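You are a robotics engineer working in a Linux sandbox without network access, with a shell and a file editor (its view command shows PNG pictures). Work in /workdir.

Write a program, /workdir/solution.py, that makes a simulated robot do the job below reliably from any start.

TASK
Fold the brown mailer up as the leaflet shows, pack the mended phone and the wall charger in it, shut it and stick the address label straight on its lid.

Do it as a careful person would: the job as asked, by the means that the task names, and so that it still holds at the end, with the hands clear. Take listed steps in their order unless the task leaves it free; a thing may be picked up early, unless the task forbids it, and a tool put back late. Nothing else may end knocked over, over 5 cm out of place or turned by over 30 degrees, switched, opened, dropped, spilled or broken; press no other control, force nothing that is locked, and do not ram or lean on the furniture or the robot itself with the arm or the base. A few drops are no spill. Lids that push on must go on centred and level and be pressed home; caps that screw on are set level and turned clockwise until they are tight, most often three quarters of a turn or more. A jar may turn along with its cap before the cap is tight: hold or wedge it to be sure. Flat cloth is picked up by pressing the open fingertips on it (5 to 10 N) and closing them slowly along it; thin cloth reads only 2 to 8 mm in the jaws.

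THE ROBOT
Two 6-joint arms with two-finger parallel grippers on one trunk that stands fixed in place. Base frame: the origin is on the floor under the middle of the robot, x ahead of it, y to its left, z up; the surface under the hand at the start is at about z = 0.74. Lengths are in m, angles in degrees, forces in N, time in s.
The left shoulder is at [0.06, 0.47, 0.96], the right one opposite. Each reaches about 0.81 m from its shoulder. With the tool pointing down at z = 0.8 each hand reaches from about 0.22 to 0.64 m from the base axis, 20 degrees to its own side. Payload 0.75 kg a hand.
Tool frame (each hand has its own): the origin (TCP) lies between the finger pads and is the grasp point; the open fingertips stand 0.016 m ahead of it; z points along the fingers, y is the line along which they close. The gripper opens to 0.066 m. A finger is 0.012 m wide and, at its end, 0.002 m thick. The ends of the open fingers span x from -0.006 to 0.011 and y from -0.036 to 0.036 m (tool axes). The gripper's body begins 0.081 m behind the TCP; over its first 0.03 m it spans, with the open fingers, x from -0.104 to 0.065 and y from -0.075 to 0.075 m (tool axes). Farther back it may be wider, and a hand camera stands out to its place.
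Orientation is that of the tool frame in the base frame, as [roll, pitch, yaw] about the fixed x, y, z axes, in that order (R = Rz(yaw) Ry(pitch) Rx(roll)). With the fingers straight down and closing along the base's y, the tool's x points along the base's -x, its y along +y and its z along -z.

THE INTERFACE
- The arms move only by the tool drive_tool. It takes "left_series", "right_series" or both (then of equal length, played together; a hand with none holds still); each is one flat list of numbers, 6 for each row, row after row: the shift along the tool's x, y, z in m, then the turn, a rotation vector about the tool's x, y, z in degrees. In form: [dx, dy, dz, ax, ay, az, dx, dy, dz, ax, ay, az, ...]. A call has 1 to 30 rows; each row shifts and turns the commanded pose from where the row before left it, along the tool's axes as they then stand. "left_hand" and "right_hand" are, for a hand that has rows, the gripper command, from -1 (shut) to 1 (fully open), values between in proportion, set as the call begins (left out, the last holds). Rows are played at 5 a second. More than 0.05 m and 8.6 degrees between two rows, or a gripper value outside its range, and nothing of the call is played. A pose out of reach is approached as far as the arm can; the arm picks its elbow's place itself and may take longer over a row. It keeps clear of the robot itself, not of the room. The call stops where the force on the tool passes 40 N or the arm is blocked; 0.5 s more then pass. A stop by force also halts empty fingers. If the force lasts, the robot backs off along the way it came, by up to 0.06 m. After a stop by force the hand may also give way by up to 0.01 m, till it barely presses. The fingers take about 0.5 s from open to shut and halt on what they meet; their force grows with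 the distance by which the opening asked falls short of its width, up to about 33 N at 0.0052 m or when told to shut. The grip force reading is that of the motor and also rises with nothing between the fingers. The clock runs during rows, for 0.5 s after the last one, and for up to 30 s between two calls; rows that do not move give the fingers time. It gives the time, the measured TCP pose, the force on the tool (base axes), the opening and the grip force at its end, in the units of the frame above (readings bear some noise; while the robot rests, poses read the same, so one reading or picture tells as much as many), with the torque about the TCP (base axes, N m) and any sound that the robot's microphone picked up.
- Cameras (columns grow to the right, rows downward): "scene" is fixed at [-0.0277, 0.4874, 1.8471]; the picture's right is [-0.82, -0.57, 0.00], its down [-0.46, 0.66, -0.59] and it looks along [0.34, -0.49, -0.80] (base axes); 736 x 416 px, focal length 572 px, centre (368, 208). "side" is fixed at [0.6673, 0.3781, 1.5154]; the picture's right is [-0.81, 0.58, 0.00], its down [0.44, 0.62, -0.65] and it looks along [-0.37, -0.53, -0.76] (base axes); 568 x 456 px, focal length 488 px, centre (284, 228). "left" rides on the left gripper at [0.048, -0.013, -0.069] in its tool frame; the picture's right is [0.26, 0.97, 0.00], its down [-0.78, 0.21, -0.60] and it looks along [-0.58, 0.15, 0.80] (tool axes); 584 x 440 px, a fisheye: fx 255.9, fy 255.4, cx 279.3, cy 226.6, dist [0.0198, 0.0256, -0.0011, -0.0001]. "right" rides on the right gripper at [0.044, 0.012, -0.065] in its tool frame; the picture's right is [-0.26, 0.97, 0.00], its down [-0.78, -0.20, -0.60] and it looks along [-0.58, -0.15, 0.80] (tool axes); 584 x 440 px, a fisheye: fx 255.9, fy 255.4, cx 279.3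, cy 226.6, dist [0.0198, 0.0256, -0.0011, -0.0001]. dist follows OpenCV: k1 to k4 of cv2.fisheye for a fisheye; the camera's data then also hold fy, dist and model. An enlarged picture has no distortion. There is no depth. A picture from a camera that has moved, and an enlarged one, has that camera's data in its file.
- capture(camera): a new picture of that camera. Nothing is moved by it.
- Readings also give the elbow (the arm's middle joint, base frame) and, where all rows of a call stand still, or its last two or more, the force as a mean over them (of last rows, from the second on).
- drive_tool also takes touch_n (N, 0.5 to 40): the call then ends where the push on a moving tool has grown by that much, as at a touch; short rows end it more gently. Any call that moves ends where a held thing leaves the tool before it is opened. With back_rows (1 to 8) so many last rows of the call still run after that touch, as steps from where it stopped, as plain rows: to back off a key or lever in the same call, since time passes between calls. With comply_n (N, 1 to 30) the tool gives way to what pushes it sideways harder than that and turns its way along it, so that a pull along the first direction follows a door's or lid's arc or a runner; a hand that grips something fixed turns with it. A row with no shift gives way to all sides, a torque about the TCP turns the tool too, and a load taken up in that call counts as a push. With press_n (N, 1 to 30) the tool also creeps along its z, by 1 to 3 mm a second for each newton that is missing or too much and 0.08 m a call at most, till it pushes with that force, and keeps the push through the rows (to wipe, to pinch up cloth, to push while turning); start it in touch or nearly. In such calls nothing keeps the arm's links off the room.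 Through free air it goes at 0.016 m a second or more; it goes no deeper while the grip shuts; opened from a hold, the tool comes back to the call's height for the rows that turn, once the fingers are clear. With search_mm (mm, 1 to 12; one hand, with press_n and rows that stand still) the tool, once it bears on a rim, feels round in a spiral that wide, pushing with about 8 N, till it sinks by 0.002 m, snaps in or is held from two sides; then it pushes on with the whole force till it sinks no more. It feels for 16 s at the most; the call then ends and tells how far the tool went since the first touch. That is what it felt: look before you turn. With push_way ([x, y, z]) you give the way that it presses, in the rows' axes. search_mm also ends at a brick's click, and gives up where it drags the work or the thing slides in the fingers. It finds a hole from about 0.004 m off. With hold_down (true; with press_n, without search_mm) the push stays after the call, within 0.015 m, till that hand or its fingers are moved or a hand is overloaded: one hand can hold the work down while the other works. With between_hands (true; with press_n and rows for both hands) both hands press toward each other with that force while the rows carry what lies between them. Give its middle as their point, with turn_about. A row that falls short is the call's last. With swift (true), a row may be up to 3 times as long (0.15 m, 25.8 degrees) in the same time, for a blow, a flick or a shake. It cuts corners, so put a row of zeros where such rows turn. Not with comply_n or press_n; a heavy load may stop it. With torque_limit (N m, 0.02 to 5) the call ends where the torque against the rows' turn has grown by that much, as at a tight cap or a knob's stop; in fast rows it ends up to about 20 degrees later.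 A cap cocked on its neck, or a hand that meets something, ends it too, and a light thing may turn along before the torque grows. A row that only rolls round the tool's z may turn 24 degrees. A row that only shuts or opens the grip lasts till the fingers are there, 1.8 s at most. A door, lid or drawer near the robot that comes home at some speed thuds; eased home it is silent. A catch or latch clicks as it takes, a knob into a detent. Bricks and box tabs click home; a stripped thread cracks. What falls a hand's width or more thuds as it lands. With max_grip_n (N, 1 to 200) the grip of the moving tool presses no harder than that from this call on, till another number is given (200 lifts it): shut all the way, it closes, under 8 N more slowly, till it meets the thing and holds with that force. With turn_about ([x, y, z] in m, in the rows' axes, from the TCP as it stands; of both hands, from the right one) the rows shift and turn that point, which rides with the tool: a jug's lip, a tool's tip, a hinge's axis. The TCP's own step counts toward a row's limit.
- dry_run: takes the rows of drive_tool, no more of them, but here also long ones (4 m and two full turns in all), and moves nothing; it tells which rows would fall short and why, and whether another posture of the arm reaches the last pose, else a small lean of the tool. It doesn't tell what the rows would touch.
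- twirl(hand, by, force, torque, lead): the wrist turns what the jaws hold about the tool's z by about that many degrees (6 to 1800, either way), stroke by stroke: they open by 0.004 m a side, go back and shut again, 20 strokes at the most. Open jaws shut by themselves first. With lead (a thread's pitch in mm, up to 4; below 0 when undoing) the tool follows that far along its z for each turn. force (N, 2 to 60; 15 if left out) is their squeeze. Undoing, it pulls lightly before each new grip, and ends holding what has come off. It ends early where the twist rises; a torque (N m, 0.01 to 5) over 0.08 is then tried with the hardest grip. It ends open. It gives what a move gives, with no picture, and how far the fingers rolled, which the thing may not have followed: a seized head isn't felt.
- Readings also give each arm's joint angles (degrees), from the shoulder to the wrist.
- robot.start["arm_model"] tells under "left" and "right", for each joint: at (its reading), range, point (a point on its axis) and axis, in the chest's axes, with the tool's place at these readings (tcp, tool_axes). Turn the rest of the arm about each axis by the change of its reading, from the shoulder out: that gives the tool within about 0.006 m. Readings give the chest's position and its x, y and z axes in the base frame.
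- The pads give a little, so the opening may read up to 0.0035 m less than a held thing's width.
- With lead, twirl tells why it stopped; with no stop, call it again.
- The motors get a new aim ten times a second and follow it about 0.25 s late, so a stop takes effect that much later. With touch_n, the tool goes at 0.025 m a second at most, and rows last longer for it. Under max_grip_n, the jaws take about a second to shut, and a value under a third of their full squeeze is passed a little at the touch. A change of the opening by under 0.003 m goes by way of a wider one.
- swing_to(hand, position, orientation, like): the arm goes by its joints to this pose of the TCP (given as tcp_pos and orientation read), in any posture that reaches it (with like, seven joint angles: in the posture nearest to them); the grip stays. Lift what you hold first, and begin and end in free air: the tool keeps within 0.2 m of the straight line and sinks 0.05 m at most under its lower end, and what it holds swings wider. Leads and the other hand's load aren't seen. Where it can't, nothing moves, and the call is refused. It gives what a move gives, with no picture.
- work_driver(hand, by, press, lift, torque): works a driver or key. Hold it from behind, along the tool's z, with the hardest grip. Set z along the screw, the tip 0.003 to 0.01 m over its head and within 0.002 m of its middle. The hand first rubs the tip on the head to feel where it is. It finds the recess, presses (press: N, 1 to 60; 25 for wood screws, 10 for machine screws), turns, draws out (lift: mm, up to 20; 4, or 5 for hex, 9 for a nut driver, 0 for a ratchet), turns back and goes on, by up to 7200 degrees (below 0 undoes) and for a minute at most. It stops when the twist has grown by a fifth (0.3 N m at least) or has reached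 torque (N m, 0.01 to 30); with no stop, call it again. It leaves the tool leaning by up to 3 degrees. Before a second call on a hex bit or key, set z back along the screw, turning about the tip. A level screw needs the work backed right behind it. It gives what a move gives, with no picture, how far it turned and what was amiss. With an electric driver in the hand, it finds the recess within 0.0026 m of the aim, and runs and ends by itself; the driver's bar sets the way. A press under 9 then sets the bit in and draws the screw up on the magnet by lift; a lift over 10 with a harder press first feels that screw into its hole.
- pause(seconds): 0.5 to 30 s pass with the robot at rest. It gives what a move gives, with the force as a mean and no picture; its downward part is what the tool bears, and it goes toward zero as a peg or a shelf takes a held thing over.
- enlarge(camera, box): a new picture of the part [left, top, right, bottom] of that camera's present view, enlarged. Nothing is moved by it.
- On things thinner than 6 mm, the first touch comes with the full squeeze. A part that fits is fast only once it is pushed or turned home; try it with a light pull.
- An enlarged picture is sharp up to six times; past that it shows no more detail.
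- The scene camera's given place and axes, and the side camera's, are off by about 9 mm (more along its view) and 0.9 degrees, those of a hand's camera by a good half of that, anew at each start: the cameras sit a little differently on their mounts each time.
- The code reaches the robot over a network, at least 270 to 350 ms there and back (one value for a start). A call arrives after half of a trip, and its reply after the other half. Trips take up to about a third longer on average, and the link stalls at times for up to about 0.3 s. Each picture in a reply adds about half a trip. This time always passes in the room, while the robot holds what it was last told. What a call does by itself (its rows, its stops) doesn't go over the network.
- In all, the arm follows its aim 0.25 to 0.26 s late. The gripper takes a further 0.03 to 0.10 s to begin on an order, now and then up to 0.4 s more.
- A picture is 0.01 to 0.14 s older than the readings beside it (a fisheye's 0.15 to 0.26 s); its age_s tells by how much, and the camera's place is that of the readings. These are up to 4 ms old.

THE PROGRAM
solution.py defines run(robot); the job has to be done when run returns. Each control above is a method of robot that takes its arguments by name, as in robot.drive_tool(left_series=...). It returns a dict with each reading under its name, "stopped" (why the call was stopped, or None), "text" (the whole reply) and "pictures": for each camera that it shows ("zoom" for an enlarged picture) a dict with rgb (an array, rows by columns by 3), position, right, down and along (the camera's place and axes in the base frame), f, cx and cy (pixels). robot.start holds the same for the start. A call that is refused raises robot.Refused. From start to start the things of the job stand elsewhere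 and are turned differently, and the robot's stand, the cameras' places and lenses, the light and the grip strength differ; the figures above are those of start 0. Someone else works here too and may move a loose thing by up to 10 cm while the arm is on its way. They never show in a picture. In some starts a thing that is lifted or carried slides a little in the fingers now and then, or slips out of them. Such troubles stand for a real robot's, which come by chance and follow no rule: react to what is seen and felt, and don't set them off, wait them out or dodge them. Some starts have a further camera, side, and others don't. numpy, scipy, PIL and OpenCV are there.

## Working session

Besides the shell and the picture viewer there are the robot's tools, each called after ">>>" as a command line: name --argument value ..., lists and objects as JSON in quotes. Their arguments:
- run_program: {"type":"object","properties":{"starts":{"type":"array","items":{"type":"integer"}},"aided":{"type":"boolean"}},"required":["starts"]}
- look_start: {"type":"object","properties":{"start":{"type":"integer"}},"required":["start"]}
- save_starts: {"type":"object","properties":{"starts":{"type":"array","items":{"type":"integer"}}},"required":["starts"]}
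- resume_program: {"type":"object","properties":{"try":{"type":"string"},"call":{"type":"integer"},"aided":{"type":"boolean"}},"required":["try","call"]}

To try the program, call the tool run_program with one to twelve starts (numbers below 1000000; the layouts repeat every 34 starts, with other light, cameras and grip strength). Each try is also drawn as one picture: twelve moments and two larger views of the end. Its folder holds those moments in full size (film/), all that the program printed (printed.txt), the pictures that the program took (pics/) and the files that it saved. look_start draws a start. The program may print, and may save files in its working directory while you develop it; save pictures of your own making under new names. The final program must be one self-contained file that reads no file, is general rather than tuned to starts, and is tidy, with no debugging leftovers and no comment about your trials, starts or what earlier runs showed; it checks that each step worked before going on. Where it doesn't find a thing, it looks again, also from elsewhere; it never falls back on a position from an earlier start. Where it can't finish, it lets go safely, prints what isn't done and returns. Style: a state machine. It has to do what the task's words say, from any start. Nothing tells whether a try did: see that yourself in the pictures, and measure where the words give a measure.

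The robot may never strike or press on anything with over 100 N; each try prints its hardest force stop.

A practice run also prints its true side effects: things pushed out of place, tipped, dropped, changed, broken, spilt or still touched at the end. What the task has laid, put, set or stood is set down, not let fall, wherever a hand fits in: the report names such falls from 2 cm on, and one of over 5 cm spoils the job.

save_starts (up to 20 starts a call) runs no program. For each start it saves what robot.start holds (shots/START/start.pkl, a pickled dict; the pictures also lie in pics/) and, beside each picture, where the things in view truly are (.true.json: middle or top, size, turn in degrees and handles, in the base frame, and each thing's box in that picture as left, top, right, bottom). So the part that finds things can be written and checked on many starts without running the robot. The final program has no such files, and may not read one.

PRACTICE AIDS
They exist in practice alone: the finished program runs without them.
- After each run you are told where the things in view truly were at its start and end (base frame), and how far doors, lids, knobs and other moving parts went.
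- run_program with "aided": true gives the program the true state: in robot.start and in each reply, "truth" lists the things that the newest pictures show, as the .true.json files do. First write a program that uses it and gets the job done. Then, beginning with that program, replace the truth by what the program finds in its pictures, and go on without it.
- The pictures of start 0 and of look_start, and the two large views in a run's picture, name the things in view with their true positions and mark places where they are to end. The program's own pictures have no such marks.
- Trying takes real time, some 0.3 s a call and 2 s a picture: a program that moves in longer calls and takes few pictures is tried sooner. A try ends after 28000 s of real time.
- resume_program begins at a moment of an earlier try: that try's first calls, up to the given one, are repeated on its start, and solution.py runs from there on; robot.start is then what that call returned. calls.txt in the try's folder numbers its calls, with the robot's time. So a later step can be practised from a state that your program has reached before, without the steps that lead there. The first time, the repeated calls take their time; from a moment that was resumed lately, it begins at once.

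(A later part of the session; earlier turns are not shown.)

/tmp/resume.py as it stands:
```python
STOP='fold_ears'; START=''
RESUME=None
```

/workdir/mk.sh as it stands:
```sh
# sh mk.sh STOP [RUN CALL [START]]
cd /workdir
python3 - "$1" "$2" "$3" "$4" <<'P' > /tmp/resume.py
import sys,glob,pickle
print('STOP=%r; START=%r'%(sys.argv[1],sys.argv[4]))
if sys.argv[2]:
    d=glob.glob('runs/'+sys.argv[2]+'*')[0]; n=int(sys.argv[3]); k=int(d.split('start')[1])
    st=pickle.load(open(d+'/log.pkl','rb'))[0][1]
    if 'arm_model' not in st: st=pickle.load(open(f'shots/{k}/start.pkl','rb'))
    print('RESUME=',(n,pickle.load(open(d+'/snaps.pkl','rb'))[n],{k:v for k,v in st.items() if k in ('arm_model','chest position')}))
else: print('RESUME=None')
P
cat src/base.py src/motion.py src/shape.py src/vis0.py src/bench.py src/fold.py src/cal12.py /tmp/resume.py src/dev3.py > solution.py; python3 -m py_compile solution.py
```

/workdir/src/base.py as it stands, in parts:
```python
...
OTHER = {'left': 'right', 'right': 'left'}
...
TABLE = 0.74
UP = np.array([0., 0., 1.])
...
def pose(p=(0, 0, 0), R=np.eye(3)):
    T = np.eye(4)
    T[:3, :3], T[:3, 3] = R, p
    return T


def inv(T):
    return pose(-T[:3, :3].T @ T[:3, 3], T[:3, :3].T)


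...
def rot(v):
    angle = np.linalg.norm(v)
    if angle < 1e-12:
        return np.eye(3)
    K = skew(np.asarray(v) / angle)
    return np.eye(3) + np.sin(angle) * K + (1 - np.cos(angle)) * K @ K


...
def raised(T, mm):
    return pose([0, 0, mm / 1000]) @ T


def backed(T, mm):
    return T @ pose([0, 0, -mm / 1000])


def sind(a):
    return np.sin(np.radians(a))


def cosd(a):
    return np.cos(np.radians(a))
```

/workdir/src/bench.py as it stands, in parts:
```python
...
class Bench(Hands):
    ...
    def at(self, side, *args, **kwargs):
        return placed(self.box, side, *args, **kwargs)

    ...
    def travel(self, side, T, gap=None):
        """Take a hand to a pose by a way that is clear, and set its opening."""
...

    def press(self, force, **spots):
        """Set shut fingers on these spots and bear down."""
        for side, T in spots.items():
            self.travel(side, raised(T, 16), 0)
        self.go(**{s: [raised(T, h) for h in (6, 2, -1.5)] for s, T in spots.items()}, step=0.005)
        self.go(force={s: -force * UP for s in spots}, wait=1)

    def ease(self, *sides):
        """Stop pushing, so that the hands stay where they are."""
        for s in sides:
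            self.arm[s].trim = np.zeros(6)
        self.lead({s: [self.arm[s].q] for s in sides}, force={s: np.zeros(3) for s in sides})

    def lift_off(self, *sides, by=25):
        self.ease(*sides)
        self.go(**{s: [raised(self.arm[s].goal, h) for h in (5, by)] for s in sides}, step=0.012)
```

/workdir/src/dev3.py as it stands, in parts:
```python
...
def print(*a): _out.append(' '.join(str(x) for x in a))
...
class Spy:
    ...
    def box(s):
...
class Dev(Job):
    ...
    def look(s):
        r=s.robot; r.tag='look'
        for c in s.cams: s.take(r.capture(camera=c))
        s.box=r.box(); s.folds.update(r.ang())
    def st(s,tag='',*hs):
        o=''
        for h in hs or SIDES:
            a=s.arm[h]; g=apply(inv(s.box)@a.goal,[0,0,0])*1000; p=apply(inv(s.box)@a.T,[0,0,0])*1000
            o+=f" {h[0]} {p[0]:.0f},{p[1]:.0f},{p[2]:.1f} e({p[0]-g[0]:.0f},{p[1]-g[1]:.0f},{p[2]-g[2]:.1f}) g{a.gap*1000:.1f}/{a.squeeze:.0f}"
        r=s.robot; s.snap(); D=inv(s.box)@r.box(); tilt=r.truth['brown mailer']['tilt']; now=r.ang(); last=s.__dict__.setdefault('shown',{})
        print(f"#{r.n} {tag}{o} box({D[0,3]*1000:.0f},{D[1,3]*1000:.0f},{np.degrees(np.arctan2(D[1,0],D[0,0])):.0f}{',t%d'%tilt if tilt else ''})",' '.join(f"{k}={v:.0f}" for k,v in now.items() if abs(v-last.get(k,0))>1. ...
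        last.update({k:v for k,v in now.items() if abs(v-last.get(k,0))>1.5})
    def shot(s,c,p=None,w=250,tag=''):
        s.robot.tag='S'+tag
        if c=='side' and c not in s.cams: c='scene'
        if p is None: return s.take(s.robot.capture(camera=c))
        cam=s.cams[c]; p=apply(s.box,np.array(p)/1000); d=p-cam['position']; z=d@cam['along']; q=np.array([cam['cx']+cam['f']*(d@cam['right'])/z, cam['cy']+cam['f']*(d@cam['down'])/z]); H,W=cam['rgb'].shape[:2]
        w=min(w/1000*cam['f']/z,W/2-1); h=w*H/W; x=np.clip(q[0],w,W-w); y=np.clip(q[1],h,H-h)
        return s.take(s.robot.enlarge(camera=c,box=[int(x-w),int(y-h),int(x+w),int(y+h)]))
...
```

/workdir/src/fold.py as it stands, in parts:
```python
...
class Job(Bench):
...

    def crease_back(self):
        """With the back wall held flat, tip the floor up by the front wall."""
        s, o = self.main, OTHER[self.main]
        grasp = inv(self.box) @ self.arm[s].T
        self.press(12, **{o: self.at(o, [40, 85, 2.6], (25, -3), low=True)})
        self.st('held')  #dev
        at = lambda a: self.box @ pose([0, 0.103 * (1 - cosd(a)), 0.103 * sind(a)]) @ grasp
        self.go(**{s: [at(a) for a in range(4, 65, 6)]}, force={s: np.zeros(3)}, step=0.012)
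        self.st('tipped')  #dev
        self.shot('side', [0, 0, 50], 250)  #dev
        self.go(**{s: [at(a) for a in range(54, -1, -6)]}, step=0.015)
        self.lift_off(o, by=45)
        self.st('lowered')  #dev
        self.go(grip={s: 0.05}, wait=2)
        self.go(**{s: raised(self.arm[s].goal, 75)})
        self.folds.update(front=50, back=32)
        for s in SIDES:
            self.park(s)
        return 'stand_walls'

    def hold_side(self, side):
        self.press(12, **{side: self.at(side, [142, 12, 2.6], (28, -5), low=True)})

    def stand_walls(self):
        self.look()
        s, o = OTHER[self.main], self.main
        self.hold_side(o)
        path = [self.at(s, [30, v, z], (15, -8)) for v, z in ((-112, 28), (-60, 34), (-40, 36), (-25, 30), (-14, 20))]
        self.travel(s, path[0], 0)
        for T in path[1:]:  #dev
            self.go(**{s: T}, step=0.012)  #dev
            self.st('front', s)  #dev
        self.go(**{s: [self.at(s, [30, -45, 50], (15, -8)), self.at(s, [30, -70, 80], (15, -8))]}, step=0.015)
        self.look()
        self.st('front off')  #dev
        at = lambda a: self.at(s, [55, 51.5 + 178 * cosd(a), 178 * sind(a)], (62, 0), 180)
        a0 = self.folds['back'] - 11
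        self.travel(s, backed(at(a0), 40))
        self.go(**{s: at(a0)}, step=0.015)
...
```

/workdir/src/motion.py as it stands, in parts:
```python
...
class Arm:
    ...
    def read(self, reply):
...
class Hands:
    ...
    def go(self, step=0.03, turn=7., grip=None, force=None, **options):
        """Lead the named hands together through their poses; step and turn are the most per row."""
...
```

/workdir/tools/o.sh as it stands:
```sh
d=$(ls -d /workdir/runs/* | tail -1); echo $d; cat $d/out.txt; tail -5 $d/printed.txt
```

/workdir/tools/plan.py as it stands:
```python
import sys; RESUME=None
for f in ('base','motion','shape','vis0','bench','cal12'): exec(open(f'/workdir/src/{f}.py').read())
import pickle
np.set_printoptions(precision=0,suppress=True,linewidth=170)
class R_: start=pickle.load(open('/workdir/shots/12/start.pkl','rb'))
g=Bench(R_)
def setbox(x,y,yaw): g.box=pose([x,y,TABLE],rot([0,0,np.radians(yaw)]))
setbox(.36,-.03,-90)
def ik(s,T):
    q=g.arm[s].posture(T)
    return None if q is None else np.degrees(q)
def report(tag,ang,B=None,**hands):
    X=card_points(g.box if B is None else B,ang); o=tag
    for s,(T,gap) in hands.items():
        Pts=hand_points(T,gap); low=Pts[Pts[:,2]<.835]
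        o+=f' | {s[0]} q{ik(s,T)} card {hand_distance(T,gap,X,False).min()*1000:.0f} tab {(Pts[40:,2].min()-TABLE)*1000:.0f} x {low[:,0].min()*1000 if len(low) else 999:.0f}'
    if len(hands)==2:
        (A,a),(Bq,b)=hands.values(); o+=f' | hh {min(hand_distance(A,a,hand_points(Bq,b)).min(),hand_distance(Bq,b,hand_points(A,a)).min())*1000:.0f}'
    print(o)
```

```bash
cd /workdir; sh tools/o.sh
```

```text
/workdir/runs/028_start12
== #2 place
== #14 raise_front
#21 down r 36,-81,-0.0 e(1,0,0.5) g65.8/0 box(0,0,-0) 
#22 squeezed r 36,-82,-0.3 e(1,-2,0.2) g60.7/10 box(0,-3,-1) 
#24 turned r 36,-70,24.4 e(1,0,-1.3) g55.8/9 box(-2,-1,1) front=51
#27 squeezed r 37,-85,1.1 e(2,-0,-0.4) g53.0/4 box(0,-6,1) front=21
#29 turned r 35,-70,22.4 e(0,-3,-0.2) g51.3/4 box(-3,-4,1) front=71
#32 squeezed r 36,-83,1.4 e(1,2,-0.1) g43.5/3 box(-2,-10,-0) front=39
  STOP stopped in row 1 (right hand): the held thing left the tool; the commanded pose is now the measured one
#34 close r 37,-72,2.3 e(2,-4,0.8) g36.1/1 box(-0,-3,-1,t1) front=49
  STOP stopped in row 1 (right hand): the held thing left the tool; the commanded pose is now the measured one
#36 close r 35,-64,2.9 e(-0,-1,1.4) g23.1/3 box(-2,-0,-1) front=64
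  STOP stopped in row 1 (right hand): the held thing left the tool; the commanded pose is now the measured one
  STOP stopped in row 1 (right hand): the held thing left the tool; the commanded pose is now the measured one
#39 close r 34,-58,1.9 e(-1,-2,0.4) g11.9/2 box(-3,-3,-0) front=75
#40 close r 35,-54,1.5 e(0,-3,-0.0) g3.4/4 box(-2,-2,-0) front=84
#41 pinched r 33,-51,4.0 e(-2,1,2.5) g3.4/4 box(-3,2,-1,t1) front=82
== #41 crease_back
#44 held l -37,85,1.9 e(3,0,-0.3) g0.0/26 r 33,-50,4.6 e(-2,2,3.1) g3.4/4 box(-4,3,-1,t2) back=2
#45 tipped l -37,85,3.1 e(3,0,0.9) g0.0/26 r 34,8,97.9 e(0,1,1.3) g1.7/33 box(-4,31,-1,t64) back=61 front=26 lid=2
#49 lowered l -34,86,51.0 e(3,1,4.2) g0.0/26 r 30,-49,12.4 e(-3,2,8.4) g1.8/33 box(-6,3,-1,t5) back=14 front=84 lid=0
== #53 stand_walls
#60 front l -26,-65,36.6 e(4,-5,2.6) g0.0/26 box(3,20,-7) back=16 front=61
#61 front l -22,-47,41.3 e(8,-7,5.3) g0.0/26 box(4,21,-8) front=80
#62 front l -26,-30,32.0 e(4,-5,2.0) g0.0/25 box(6,41,-16) front=77
#63 front l -26,-18,21.6 e(4,-4,1.6) g0.0/26 box(12,63,-25) back=18 front=58
#66 front off l 21,-138,82.1 e(2,2,2.1) g0.0/26 r 139,15,1.9 e(-1,6,-0.5) g0.0/26 box(0,0,0) front=46
Traceback (most recent call last):
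  File "solution.py", line 797, in run
    job.snap(); print(f'== #{robot.n} {job.state}'); job.state=getattr(job,job.state)()
                                                               ~~~~~~~~~~~~~~~~~~~~~~^^
  File "solution.py", line 708, in stand_walls
    self.travel(s, backed(at(a0), 40))
    ~~~~~~~~~~~^^^^^^^^^^^^^^^^^^^^^^^
  File "solution.py", line 568, in travel
    raise Trouble(f'the {side} hand cannot reach {np.round(T[:3, 3], 3)}')
<run_path>.Trouble: the left hand cannot reach [ 0.667 -0.111  0.781]
```

```bash
cd /workdir; python3 tools/mont.py - : 1 900 0.7
```

```text
1
```

View /workdir/view/a.png

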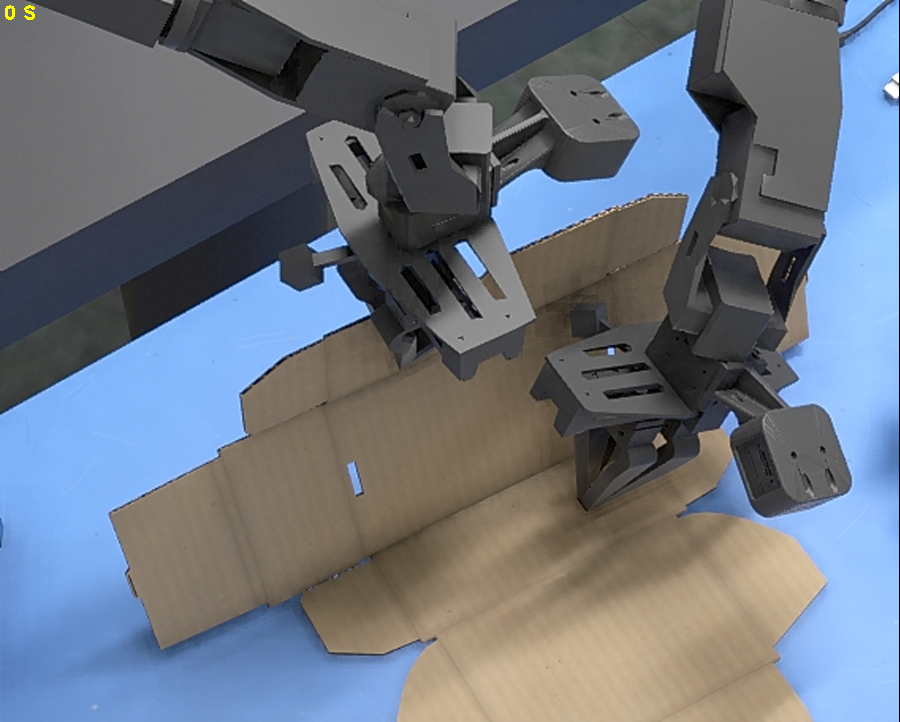

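View /workdir/runs/028_start12/film.png

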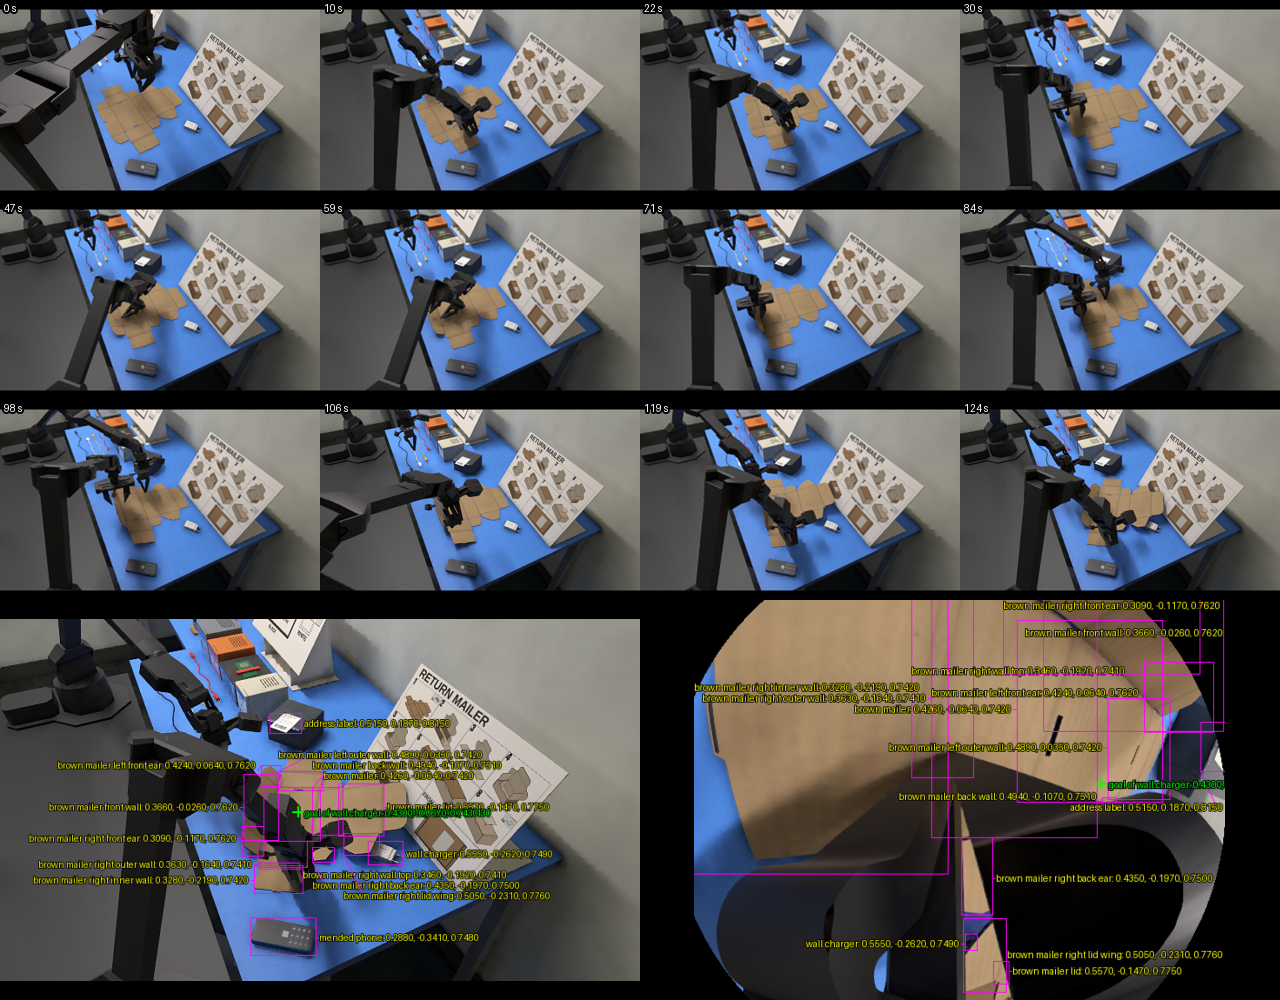

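```bash
cd /workdir
cat > /tmp/a.py <<'E'
exec(open('/workdir/tools/plan.py').read())
for x,y,yaw in ((.21,-.03,-90),(.21,-.06,-90),(.24,-.03,-90),(.24,-.06,-100),(.24,-.03,-110),(.3,-.045,-98),(.3,-.045,-110)):
  setbox(x,y,yaw); s='right'
  print(x,y,yaw,s,[ik(s,g.at(s,[35,145,44],(0,a),0)) for a in (35,45,55,65)])
for x,y,yaw in ((.3,-.045,-98),(.33,-.045,-98),(.355,-.045,-98)):
  setbox(x,y,yaw); s='left'
  print(x,y,yaw,s,[ik(s,g.at(s,[45,100,2.6],(25,a),-90)) for a in (0,15,25)])
E
python3 /tmp/a.py | sed 's/array//g'
```

```text
0.21 -0.03 -90 right [([ 44.,  64.,  42.,  24., 100., -47.]), None, None, None]
0.21 -0.06 -90 right [([ 42.,  58.,  54.,  23.,  96., -51.]), ([ 40.,  67.,  40.,  29., 108., -50.]), None, None]
0.24 -0.03 -90 right [None, None, None, None]
0.24 -0.06 -100 right [([ 37.,  54.,  61.,  25.,  91., -48.]), ([ 35.,  62.,  50.,  31., 101., -48.]), None, None]
0.24 -0.03 -110 right [([ 37.,  50.,  70.,  29.,  82., -43.]), ([ 34.,  56.,  63.,  35.,  91., -44.]), ([ 32.,  62.,  55.,  41., 100., -45.]), None]
0.3 -0.045 -98 right [None, None, None, None]
0.3 -0.045 -110 right [([ 32.,  59.,  51.,  27.,  93., -42.]), ([ 30.,  67.,  39.,  34., 104., -41.]), None, None]
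0.3 -0.045 -98 left [([48., 53., 67., 27., 46., 23.]), ([45., 64., 47., 30., 69., 29.]), None]
0.33 -0.045 -98 left [([45., 58., 58., 26., 51., 23.]), None, None]
0.355 -0.045 -98 left [([43., 62., 49., 24., 56., 24.]), None, None]
```

```bash
cd /workdir; python3 - <<'E'
import re
s=open('src/fold.py').read()
a=s.index('    def crease_back(self):'); b=s.index('    def hold_side')
s=s[:a]+'''    def crease_back(self):
        """With the back wall held flat, tip the floor over it by the front wall."""
        s, o = self.main, OTHER[self.main]
        self.look()
        grasp = inv(self.box) @ self.arm[s].T
        self.box = pose([.315, -.045, TABLE], rot([0, 0, np.radians(-98)]))
        self.go(**{s: self.box @ grasp}, step=0.015, force={s: np.zeros(3)})
        self.look()
        grasp = inv(self.box) @ self.arm[s].T
        self.press(12, **{o: self.at(o, [45, 95, 2.6], (25, 8), low=True)})
        self.st('held')  #dev
        at = lambda a, lean=0, back=0: self.box @ pose([grasp[0, 3], 0.0515 - 0.103 * cosd(a) - back, 0.103 * sind(a) + .001], rot([-np.radians(lean), 0, 0]) @ grasp[:3, :3])
        self.go(**{s: [at(a) for a in range(4, 61, 8)]}, step=0.016)
        self.st('tipped')  #dev
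        self.go(**{s: [at(a, (a - 60) / 3) for a in range(66, 91, 6)]}, step=0.016, force={s: -3 * UP})
        self.st('tipped')  #dev
        self.shot('side', [0, 0, 50], 250)  #dev
        self.go(**{s: [at(a, (a - 60) / 3) for a in range(95, 101, 5)]}, step=0.016)
        self.st('tipped')  #dev
        self.ease(o)
        self.go(**{o: backed(self.arm[o].goal, 120)})
        self.st('off')  #dev
        for a in range(110, 156, 10):
            self.go(**{s: at(a, 15, (a - 100) * .0012)}, step=0.01)
            self.st('flip', s)  #dev
        self.shot('side', [0, 0, 50], 250)  #dev
        self.go(**{s: [at(a, 15, (a - 100) * .0012) for a in range(140, 99, -10)]}, force={s: np.zeros(3)})
        self.st('back', s)  #dev
        self.go(**{s: [at(a) for a in range(90, -1, -10)]}, step=0.02)
        self.st('lowered')  #dev
        self.go(grip={s: 0.05}, wait=2)
        self.go(**{s: raised(self.arm[s].goal, 75)})
        self.look()
        self.st('free')  #dev
        self.shot('side', [0, 0, 50], 250)  #dev
        return 'stand_walls'

'''+s[b:]
open('src/fold.py','w').write(s)
E
sh mk.sh stand_walls 028 41
```

```text
(no output)
```

>>> resume_program --try "runs/028_start12" --call 41 --aided true

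```text
start 12: the program ran to its end; ended at 111 s after 27 calls; force stops 0; side effects: none; picture: runs/029_start12/film.png
truly, at the start (base frame, m): brown mailer middle [0.332, -0.066, 0.741], turned -85.0 degrees; mended phone middle [0.288, -0.341, 0.748], turned -37.0 degrees; brown mailer inside top [0.336, -0.066, 0.743], turned -85.0 degrees; wall charger middle [0.555, -0.262, 0.749], turned -54.0 degrees; address label middle [0.515, 0.187, 0.815], turned -56.0 degrees; brown mailer left outer wall middle [0.321, 0.051, 0.741], turned to -0.0 degrees (shut 90.0, open 0.0); brown mailer left wall top middle [0.318, 0.084, 0.741], turned to -0.0 degrees (shut 90.0, open 0.0); brown mailer left back ear middle [0.401, 0.048, 0.741], turned to 0.0 degrees (shut 90.0, open 0.0); brown mailer left inner wall middle [0.315, 0.116, 0.741], turned to -0.0 degrees (shut 90.0, open 0.0); brown mailer left front ear middle [0.243, 0.034, 0.741], turned to -0.0 degrees (shut 90.0, open 0.0); brown mailer left lid wing middle [0.483, 0.046, 0.741], turned to 0.0 degrees (shut 90.0, open 0.0); brown mailer back wall middle [0.412, -0.059, 0.741], turned to -0.0 degrees (shut 90.0, open 0.0); brown mailer front wall middle [0.251, -0.073, 0.741], turned to 0.0 degrees (shut 90.0, open 0.0); brown mailer right inner wall middle [0.348, -0.248, 0.741], turned to -0.0 degrees (shut 90.0, open 0.0); brown mailer right wall top middle [0.345, -0.217, 0.741], turned to -0.0 degrees (shut 90.0, open 0.0); brown mailer right outer wall middle [0.342, -0.184, 0.741], turned to -0.0 degrees (shut 90.0, open 0.0)
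truly, at the end (base frame, m): brown mailer middle [0.332, -0.037, 0.742], turned -97.0 degrees; mended phone middle [0.288, -0.341, 0.748], turned -37.0 degrees; brown mailer inside top [0.336, -0.038, 0.743], turned -97.0 degrees; wall charger middle [0.555, -0.262, 0.749], turned -54.0 degrees; address label middle [0.515, 0.187, 0.815], turned -56.0 degrees; brown mailer left lid wing middle [0.479, 0.043, 0.811], turned to 0.7 degrees (shut 90.0, open 0.0); brown mailer front wall middle [0.26, -0.028, 0.762], turned to 43.9 degrees (shut 90.0, open 0.0); brown mailer right front ear middle [0.247, -0.135, 0.761], turned to 0.0 degrees (shut 90.0, open 0.0); brown mailer left back ear middle [0.418, 0.06, 0.759], turned to 0.4 degrees (shut 90.0, open 0.0); brown mailer lid middle [0.467, -0.054, 0.811], turned to 0.2 degrees (shut 90.0, open 0.0); brown mailer tuck flap middle [0.525, -0.062, 0.859], turned to 0.4 degrees (shut 90.0, open 0.0); brown mailer right outer wall middle [0.317, -0.154, 0.742], turned to 0.4 degrees (shut 90.0, open 0.0); brown mailer back wall middle [0.406, -0.047, 0.76], turned to 39.2 degrees (shut 90.0, open 0.0); brown mailer left outer wall middle [0.347, 0.08, 0.741], turned to -0.0 degrees (shut 90.0, open 0.0); brown mailer left front ear middle [0.274, 0.078, 0.761], turned to -0.4 degrees (shut 90.0, open 0.0); brown mailer right wall top middle [0.313, -0.187, 0.742], turned to 0.3 degrees (shut 90.0, open 0.0)
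truly, parts that move: brown mailer left outer wall turns from 90 (shut) to 0 (open) degrees: -0 at the start, -0.2 to 0.7 on the way, -0 at the end; brown mailer left wall top turns from 90 (shut) to 0 (open) degrees: -0 at the start, -0 to 0.3 on the way, 0.2 at the end; brown mailer left back ear turns from 90 (shut) to 0 (open) degrees: 0 at the start, 0 to 0.4 on the way, 0.4 at the end; brown mailer left inner wall turns from 90 (shut) to 0 (open) degrees: -0 at the start, -0 to -0 on the way, -0 at the end; brown mailer left front ear turns from 90 (shut) to 0 (open) degrees: -0 at the start, -0.4 to -0 on the way, -0.4 at the end; brown mailer left lid wing turns from 90 (shut) to 0 (open) degrees: 0 at the start, 0 to 0.7 on the way, 0.7 at the end; brown mailer back wall turns from 90 (shut) to 0 (open) degrees: -0 at the start, -0.1 to 86.4 on the way, 39.2 at the end; brown mailer front wall turns from 90 (shut) to 0 (open) degrees: 0 at the start, 0 to 87.3 on the way, 43.9 at the end
```

```bash
cd /workdir; sh tools/o.sh; python3 tools/mont.py - : 3 560 0.7
```

```text
/workdir/runs/029_start12
== #41 crease_back
#49 held l -41,95,1.8 e(4,-0,-0.8) g0.0/26 r 37,-52,10.3 e(-5,2,6.2) g3.8/4 box(0,-0,-0,t5) back=5 front=79
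#50 tipped l -42,95,2.2 e(3,-0,-0.4) g0.0/26 r 36,-7,90.1 e(-1,-7,-0.1) g1.7/32 box(-0,22,-0,t56) back=53 front=36 lid=3
#51 tipped l -42,96,1.6 e(3,1,-1.0) g0.0/26 r 36,45,104.7 e(-1,-7,0.7) g1.7/34 box(-0,48,0,t86) back=86 front=16 lid=1
#53 tipped l -46,100,1.7 e(-1,5,-0.9) g0.0/26 r 35,55,104.8 e(-2,-15,2.4) g1.9/33 box(-2,55,3,t86) front=20
#55 off l -89,103,87.5 e(3,-9,-24.3) g0.0/26 r 25,61,107.5 e(-12,-9,5.1) g2.1/33 box(-15,83,2,t63) back=58 front=41
#56 flip r 19,63,109.8 e(-17,-12,12.1) g2.1/33 box(-20,84,2,t64) 
#57 flip r 15,66,106.8 e(-21,-13,16.6) g2.1/33 box(-26,87,3,t64) 
#58 flip r 11,69,103.7 e(-26,-12,23.8) g2.1/33 box(-31,91,3,t63) back=60
#59 flip r 7,71,100.6 e(-30,-12,33.4) g2.1/33 box(-35,96,3,t59) back=56 front=45 outerR=3
#60 flip r 2,72,96.1 e(-34,-8,43.6) g2.2/33 box(-40,103,3,t53) back=50 front=50
#62 back r 22,59,116.5 e(-15,-11,14.0) g2.1/33 box(-17,85,2,t59) front=46 outerR=1
#63 lowered l -94,108,108.4 e(-2,-3,-3.4) g0.0/26 r 30,-52,7.1 e(-6,-0,6.1) g2.1/33 box(-5,0,-1,t3) back=40 front=87
#67 free l -89,97,109.6 e(-2,-3,-2.2) g0.0/26 r 36,-66,81.5 e(-6,-2,5.5) g50.2/0 box(0,0,-0) front=44
== #68 stand_walls {'back': 39, 'front': 44, 'bearR': 1}
3
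```

View /workdir/view/a.png

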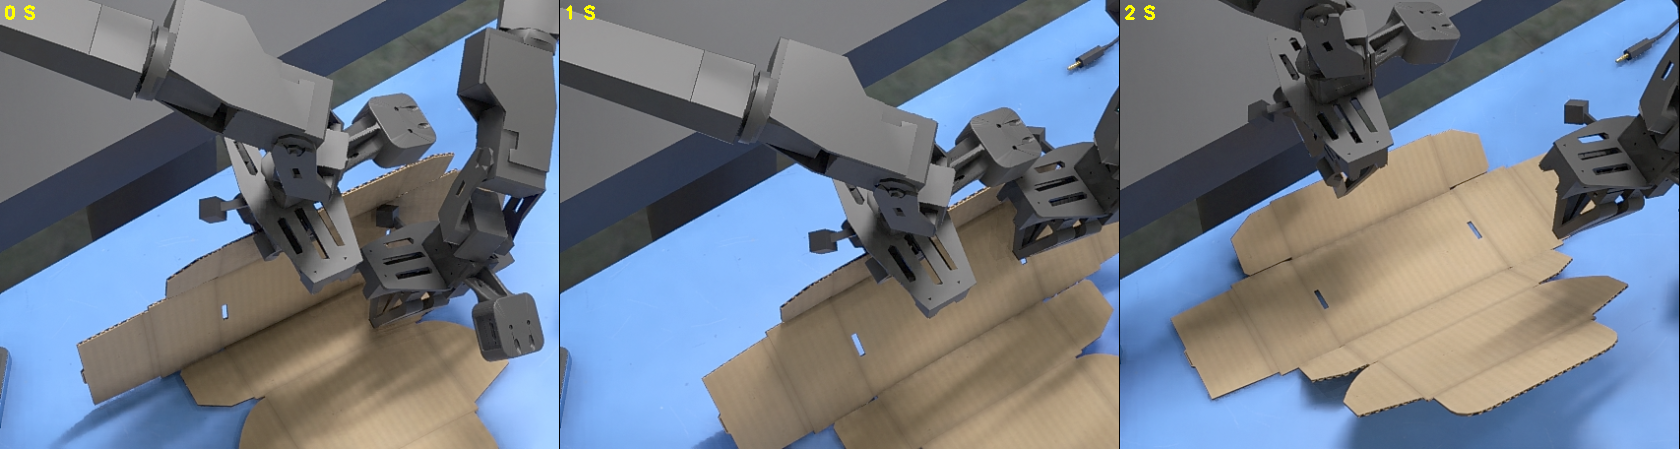

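```bash
cd /workdir
cat > /tmp/a.py <<'E'
exec(open('/workdir/tools/plan.py').read())
setbox(.33,-.037,-97)
def rod(s,a,spin):
    r=np.interp(a,[100,135],[180,135]); L=np.interp(a,[80,130],[58,25])
    return g.at(s,[45,51.5+r*cosd(a)+5*sind(a),r*sind(a)-5*cosd(a)],(L,0),spin)
for hs,rs in ((0,0),(180,180),(180,-90),(0,90)):
  print(hs,rs)
  for a in (28,60,100,125,155):
    report(str(a),dict(back=a,front=44),left=(rod('left',a,rs),0),right=(g.at('right',[160,0,2.6],(25,0),hs,low=True),.06))
E
python3 /tmp/a.py | sed 's/array//g; s/\. */ /g'
```

```text
0 0
28 | l qNone card 23 tab 73 x 523 | r q[  38 23 131 67 19 -108 ] card 63 tab 54 x 225 | hh 162
60 | l q[ 34 46 66 66 56 -97 ] card 33 tab 146 x 999 | r q[  38 23 131 67 19 -108 ] card 44 tab 54 x 225 | hh 146
100 | l q[ 45 25 91 51 45 -84 ] card 50 tab 194 x 999 | r q[  38 23 131 67 19 -108 ] card 5 tab 54 x 225 | hh 122
125 | l q[ 54 26 94 29 42 -61 ] card 35 tab 168 x 999 | r q[  38 23 131 67 19 -108 ] card 22 tab 54 x 225 | hh 126
155 | l q[ 59 29 101 29 33 -60 ] card 50 tab 111 x 249 | r q[  38 23 131 67 19 -108 ] card 53 tab 54 x 225 | hh 75
180 180
28 | l qNone card 32 tab 38 x 526 | r q[ 37 24 132 70 19 68 ] card 64 tab 53 x 226 | hh 171
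60 | l q[34 46 67 66 56 82 ] card 43 tab 112 x 999 | r q[ 37 24 132 70 19 68 ] card 37 tab 53 x 226 | hh 180
100 | l q[44 25 93 52 45 95 ] card 50 tab 172 x 999 | r q[ 37 24 132 70 19 68 ] card 12 tab 53 x 226 | hh 173
125 | l q[ 54 25 96 29 42 118 ] card 33 tab 163 x 999 | r q[ 37 24 132 70 19 68 ] card 12 tab 53 x 226 | hh 167
155 | l q[ 59 29 103 30 32 119 ] card 50 tab 110 x 249 | r q[ 37 24 132 70 19 68 ] card 48 tab 53 x 226 | hh 126
180 -90
28 | l qNone card 23 tab 61 x 498 | r q[ 37 24 132 70 19 68 ] card 64 tab 53 x 226 | hh 171
60 | l q[34 47 66 66 56 -7 ] card 37 tab 134 x 999 | r q[ 37 24 132 70 19 68 ] card 37 tab 53 x 226 | hh 180
100 | l q[44 25 91 52 46 5 ] card 50 tab 186 x 999 | r q[ 37 24 132 70 19 68 ] card 12 tab 53 x 226 | hh 173
125 | l q[54 26 94 29 42 28 ] card 33 tab 164 x 999 | r q[ 37 24 132 70 19 68 ] card 12 tab 53 x 226 | hh 161
155 | l q[ 59 29 101 29 33 29 ] card 50 tab 108 x 252 | r q[ 37 24 132 70 19 68 ] card 48 tab 53 x 226 | hh 120
0 90
28 | l qNone card 28 tab 61 x 529 | r q[  38 23 131 67 19 -108 ] card 63 tab 54 x 225 | hh 163
60 | l q[ 34 46 68 66 55 172 ] card 38 tab 134 x 999 | r q[  38 23 131 67 19 -108 ] card 44 tab 54 x 225 | hh 146
100 | l qNone card 50 tab 186 x 999 | r q[  38 23 131 67 19 -108 ] card 5 tab 54 x 225 | hh 126
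125 | l q[  54 25 96 29 42 -152 ] card 38 tab 164 x 999 | r q[  38 23 131 67 19 -108 ] card 22 tab 54 x 225 | hh 107
155 | l q[  59 29 102 29 32 -150 ] card 51 tab 108 x 252 | r q[  38 23 131 67 19 -108 ] card 53 tab 54 x 225 | hh 92
```

```bash
cd /workdir; python3 - <<'E'
s=open('src/fold.py').read()
a=s.index('    def crease_back(self):')
s=s[:a]+'''    def crease_back(self):
        """With the back wall held flat, tip the floor up by the front wall."""
        s, o = self.main, OTHER[self.main]
        self.look()
        grasp = inv(self.box) @ self.arm[s].T
        self.go(**{s: pose([.32, -.04, TABLE], rot([0, 0, np.radians(-96)])) @ grasp}, step=0.015, force={s: np.zeros(3)})
        self.look()
        grasp = inv(self.box) @ self.arm[s].T
        self.press(12, **{o: self.at(o, [45, 95, 2.6], (25, 8), low=True)})
        self.st('held')  #dev
        at = lambda a: self.box @ pose([grasp[0, 3], 0.0515 - 0.103 * cosd(a), 0.103 * sind(a) + .001], grasp[:3, :3])
        self.go(**{s: [at(a) for a in range(4, 85, 8)]}, step=0.016)
        self.st('tipped')  #dev
        self.go(**{s: [at(a) for a in (70, 55, 40)]}, step=0.016)
        self.ease(o)
        self.go(**{o: self.at(o, [110, 60, 110], (25, 0)), s: at(20)}, step=0.02)
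        self.go(**{s: [at(a) for a in (10, 0)]}, step=0.016)
        self.st('lowered')  #dev
        self.go(grip={s: 0.03}, wait=1)
        self.go(**{s: self.at(s, [35, -80, 75], (0, 0), 0)}, grip={s: 0.05})
        return 'stand_back'

    def stand_back(self):
        """Push the lid over from behind, so far that the back wall stays upright."""
        s, o = self.main, OTHER[self.main]
        self.look()
        self.st('start')  #dev
        self.press(15, gap=0.06, **{o: self.at(o, [160, 0, 2.6], (25, 0), 180, low=True)})

        def at(a):
            r, lean = np.interp(a, [100, 135], [180, 135]), np.interp(a, [80, 130], [58, 25])
            return self.at(s, [45, 51.5 + r * cosd(a) + 5 * sind(a), r * sind(a) - 5 * cosd(a)], (lean, 0), -90)
        a0 = self.folds['back'] - 9
        self.travel(s, backed(at(a0), 45), 0)
        self.go(**{s: at(a0)}, step=0.015)
        for a in (60, 90, 120, 140, 150, 158):  #dev
            self.go(**{s: [at(x) for x in np.linspace(a0, a, 5)]}, step=0.025)  #dev
            a0 = a  #dev
            self.st('back', s)  #dev
        self.shot('side', [0, 0, 50], 250)  #dev
        self.go(**{s: [at(x) for x in np.linspace(a, 75, 8)]})
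        self.go(**{s: backed(at(75), 80)})
        self.lift_off(o)
        self.look()
        self.st('done')  #dev
        return 'stand_front'

    def stand_front(self):
        """Push the front wall over with the floor held down."""
        s, o = self.main, OTHER[self.main]
        self.look()
        self.press(16, **{o: self.at(o, [50, 18, 2.6], (25, -14), 90, low=True)})
        self.st('held')  #dev
        at = lambda a: self.at(s, [25, -51.5 - 47 * cosd(a) - 6 * sind(a), 47 * sind(a) - 3 * cosd(a) + 1], (22, np.interp(a, [40, 100], [-8, -15])))
        a0 = self.folds['front'] - 12
        self.travel(s, at(a0) @ pose([0.012, 0, 0]), 0)
        for a in (60, 90, 120, 140, 150, 158):  #dev
            push = 0.003 * 1000 * self.box[:3, :3] @ [0, sind(a), cosd(a)]
            self.go(**{s: [at(x) for x in np.linspace(a0, a, 4)]}, step=0.012, force={s: push, o: -16 * UP - push * [.5, .5, 0]})  #dev
            a0 = a  #dev
            self.st('front')  #dev
        self.shot('side', [0, 0, 50], 250)  #dev
        self.go(**{s: [at(x) for x in np.linspace(a, 75, 8)]}, force={s: np.zeros(3), o: -16 * UP})
        self.go(**{s: raised(at(75), 40)})
        self.lift_off(o)
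        self.look()
        self.st('done')  #dev
        self.shot('side', [0, 0, 50], 250)  #dev
        return 'fold_ears'
'''
open('src/fold.py','w').write(s)
s=open('src/bench.py').read()
s=s.replace("def press(self, force, **spots):","def press(self, force, gap=0, **spots):").replace("self.travel(side, raised(T, 16), 0)","self.travel(side, raised(T, 16), gap)")
open('src/bench.py','w').write(s)
E
sh mk.sh fold_ears 028 41
```

```text
(no output)
```

>>> resume_program --try "runs/028_start12" --call 41 --aided true

```text
start 12: the program ran to its end; ended at 178 s after 56 calls; force stops 0; side effects: none; picture: runs/030_start12/film.png
truly, at the start (base frame, m): brown mailer middle [0.332, -0.066, 0.741], turned -85.0 degrees; mended phone middle [0.288, -0.341, 0.748], turned -37.0 degrees; brown mailer inside top [0.336, -0.066, 0.743], turned -85.0 degrees; wall charger middle [0.555, -0.262, 0.749], turned -54.0 degrees; address label middle [0.515, 0.187, 0.815], turned -56.0 degrees; brown mailer left outer wall middle [0.321, 0.051, 0.741], turned to -0.0 degrees (shut 90.0, open 0.0); brown mailer left wall top middle [0.318, 0.084, 0.741], turned to -0.0 degrees (shut 90.0, open 0.0); brown mailer left back ear middle [0.401, 0.048, 0.741], turned to 0.0 degrees (shut 90.0, open 0.0); brown mailer left inner wall middle [0.315, 0.116, 0.741], turned to -0.0 degrees (shut 90.0, open 0.0); brown mailer left front ear middle [0.243, 0.034, 0.741], turned to -0.0 degrees (shut 90.0, open 0.0); brown mailer left lid wing middle [0.483, 0.046, 0.741], turned to 0.0 degrees (shut 90.0, open 0.0); brown mailer back wall middle [0.412, -0.059, 0.741], turned to -0.0 degrees (shut 90.0, open 0.0); brown mailer front wall middle [0.251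, -0.073, 0.741], turned to 0.0 degrees (shut 90.0, open 0.0); brown mailer right inner wall middle [0.348, -0.248, 0.741], turned to -0.0 degrees (shut 90.0, open 0.0); brown mailer right wall top middle [0.345, -0.217, 0.741], turned to -0.0 degrees (shut 90.0, open 0.0); brown mailer right outer wall middle [0.342, -0.184, 0.741], turned to -0.0 degrees (shut 90.0, open 0.0)
truly, at the end (base frame, m): brown mailer middle [0.347, -0.038, 0.741], turned -91.0 degrees; mended phone middle [0.288, -0.341, 0.748], turned -37.0 degrees; brown mailer inside top [0.351, -0.038, 0.743], turned -91.0 degrees; wall charger middle [0.555, -0.262, 0.749], turned -54.0 degrees; address label middle [0.515, 0.187, 0.815], turned -56.0 degrees; brown mailer left back ear middle [0.407, 0.069, 0.769], turned to -0.7 degrees (shut 90.0, open 0.0); brown mailer back wall middle [0.405, -0.038, 0.77], turned to 75.9 degrees (shut 90.0, open 0.0); brown mailer left outer wall middle [0.348, 0.08, 0.742], turned to 0.1 degrees (shut 90.0, open 0.0); brown mailer front wall middle [0.285, -0.037, 0.769], turned to 70.0 degrees (shut 90.0, open 0.0); brown mailer left front ear middle [0.287, 0.071, 0.768], turned to 0.0 degrees (shut 90.0, open 0.0); brown mailer left lid wing middle [0.418, 0.06, 0.849], turned to 0.7 degrees (shut 90.0, open 0.0); brown mailer lid middle [0.417, -0.038, 0.848], turned to 8.9 degrees (shut 90.0, open 0.0); brown mailer left wall top middle [0.348, 0.113, 0.742], turned to -0.2 degrees (shut 90.0, open 0.0); brown mailer right front ear middle [0.284, -0.144, 0.768], turned to 0.0 degrees (shut 90.0, open 0.0); brown mailer left inner wall middle [0.349, 0.145, 0.742], turned to 0.2 degrees (shut 90.0, open 0.0); brown mailer tuck flap middle [0.424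, -0.038, 0.924], turned to 0.1 degrees (shut 90.0, open 0.0)
truly, parts that move: brown mailer left outer wall turns from 90 (shut) to 0 (open) degrees: -0 at the start, -0.2 to 2.8 on the way, 0.1 at the end; brown mailer left wall top turns from 90 (shut) to 0 (open) degrees: -0 at the start, -1.2 to 1.9 on the way, -0.2 at the end; brown mailer left back ear turns from 90 (shut) to 0 (open) degrees: 0 at the start, -7.9 to 0.3 on the way, -0.7 at the end; brown mailer left inner wall turns from 90 (shut) to 0 (open) degrees: -0 at the start, -0 to 1.9 on the way, 0.2 at the end; brown mailer left front ear turns from 90 (shut) to 0 (open) degrees: -0 at the start, -0 to -0 on the way, 0 at the end; brown mailer left lid wing turns from 90 (shut) to 0 (open) degrees: 0 at the start, 0 to 0.7 on the way, 0.7 at the end; brown mailer back wall turns from 90 (shut) to 0 (open) degrees: -0 at the start, -0 to 113.8 on the way, 75.9 at the end; brown mailer front wall turns from 90 (shut) to 0 (open) degrees: 0 at the start, 0 to 123.5 on the way, 70 at the end
```

```bash
cd /workdir; sh tools/o.sh; python3 tools/mont.py - : 3 560 0.7
```

```text
/workdir/runs/030_start12
== #41 crease_back
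#49 held l -40,92,1.9 e(5,-3,-0.7) g0.0/25 r 37,-52,10.3 e(-4,2,6.3) g3.8/4 box(0,-0,0,t5) back=5 front=78
#50 tipped l -41,93,2.1 e(4,-2,-0.5) g0.0/26 r 36,37,105.2 e(-1,-4,1.8) g1.7/33 box(-0,44,0,t82) back=80 front=10 lid=2
#54 lowered l -107,62,110.7 e(3,2,0.7) g0.0/26 r 33,-50,6.5 e(-4,1,5.5) g1.8/33 box(-3,2,-1,t3) back=33 front=86
== #56 stand_back
#58 start l -105,49,110.8 e(3,2,0.8) g0.0/26 r 34,-88,81.6 e(-4,4,6.6) g50.2/0 box(0,0,-0) front=41 lid=0
#64 back r 46,148,159.0 e(1,2,5.6) g0.0/26 box(1,1,-0,t5) outerL=2 innerL=2 back=59 lid=4
#65 back r 45,61,186.3 e(-0,5,6.3) g0.0/26 box(1,1,-0,t6) topL=2 back=84 lid=8
#66 back r 43,-18,141.5 e(-2,3,5.4) g0.0/26 box(1,0,-0) outerL=-0 topL=-1 back=114
#67 back r 43,-45,96.8 e(-2,4,6.2) g0.0/26 box(1,1,-0) 
#68 back r 43,-58,78.1 e(-2,5,6.3) g0.0/25 box(1,1,-0) bearL=-3 lid=15
#69 back r 42,-66,60.9 e(-3,6,5.7) g0.0/26 box(1,1,-0) bearL=-7 lid=24
#76 done l -158,-1,28.1 e(3,1,-1.0) g59.5/0 r 111,100,218.1 e(1,-1,3.2) g0.0/26 box(0,0,0) bearL=-1 back=77 lid=9
== #76 stand_front
#82 held l -48,17,2.7 e(2,-1,-0.4) g0.1/24 r 112,100,219.1 e(2,-2,4.1) g0.0/26 box(-0,-1,-0) 
#84 front l -49,17,2.7 e(1,-1,-0.4) g0.1/24 r 23,-75,46.5 e(-2,6,6.3) g0.0/26 box(-1,-1,-0) front=77
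#85 front l -49,17,2.6 e(1,-1,-0.5) g0.1/24 r 24,-53,52.3 e(-1,5,4.3) g0.0/26 box(-0,-1,-0) front=97
#86 front l -49,17,2.6 e(1,-1,-0.5) g0.1/24 r 22,-35,47.3 e(-3,-1,4.0) g0.0/26 box(-0,-0,0) front=116
#87 front l -49,17,2.5 e(1,-1,-0.6) g0.1/24 r 10,-32,46.1 e(-15,-13,12.5) g0.0/26 box(-1,1,1) 
#88 front l -50,19,2.6 e(-0,1,-0.6) g0.1/24 r 9,-27,40.0 e(-16,-14,12.9) g0.0/26 box(-2,5,4) front=121
#89 front l -51,19,2.7 e(-1,1,-0.4) g0.1/24 r 9,-25,35.8 e(-16,-15,14.4) g0.0/26 box(-2,7,6) front=123
#96 done l -47,16,28.6 e(1,-0,0.7) g0.1/24 r 15,-81,91.2 e(-3,-0,5.6) g0.0/26 box(0,0,0) front=70
== #97 fold_ears {'back': 76, 'front': 70, 'lid': 9}
3
```

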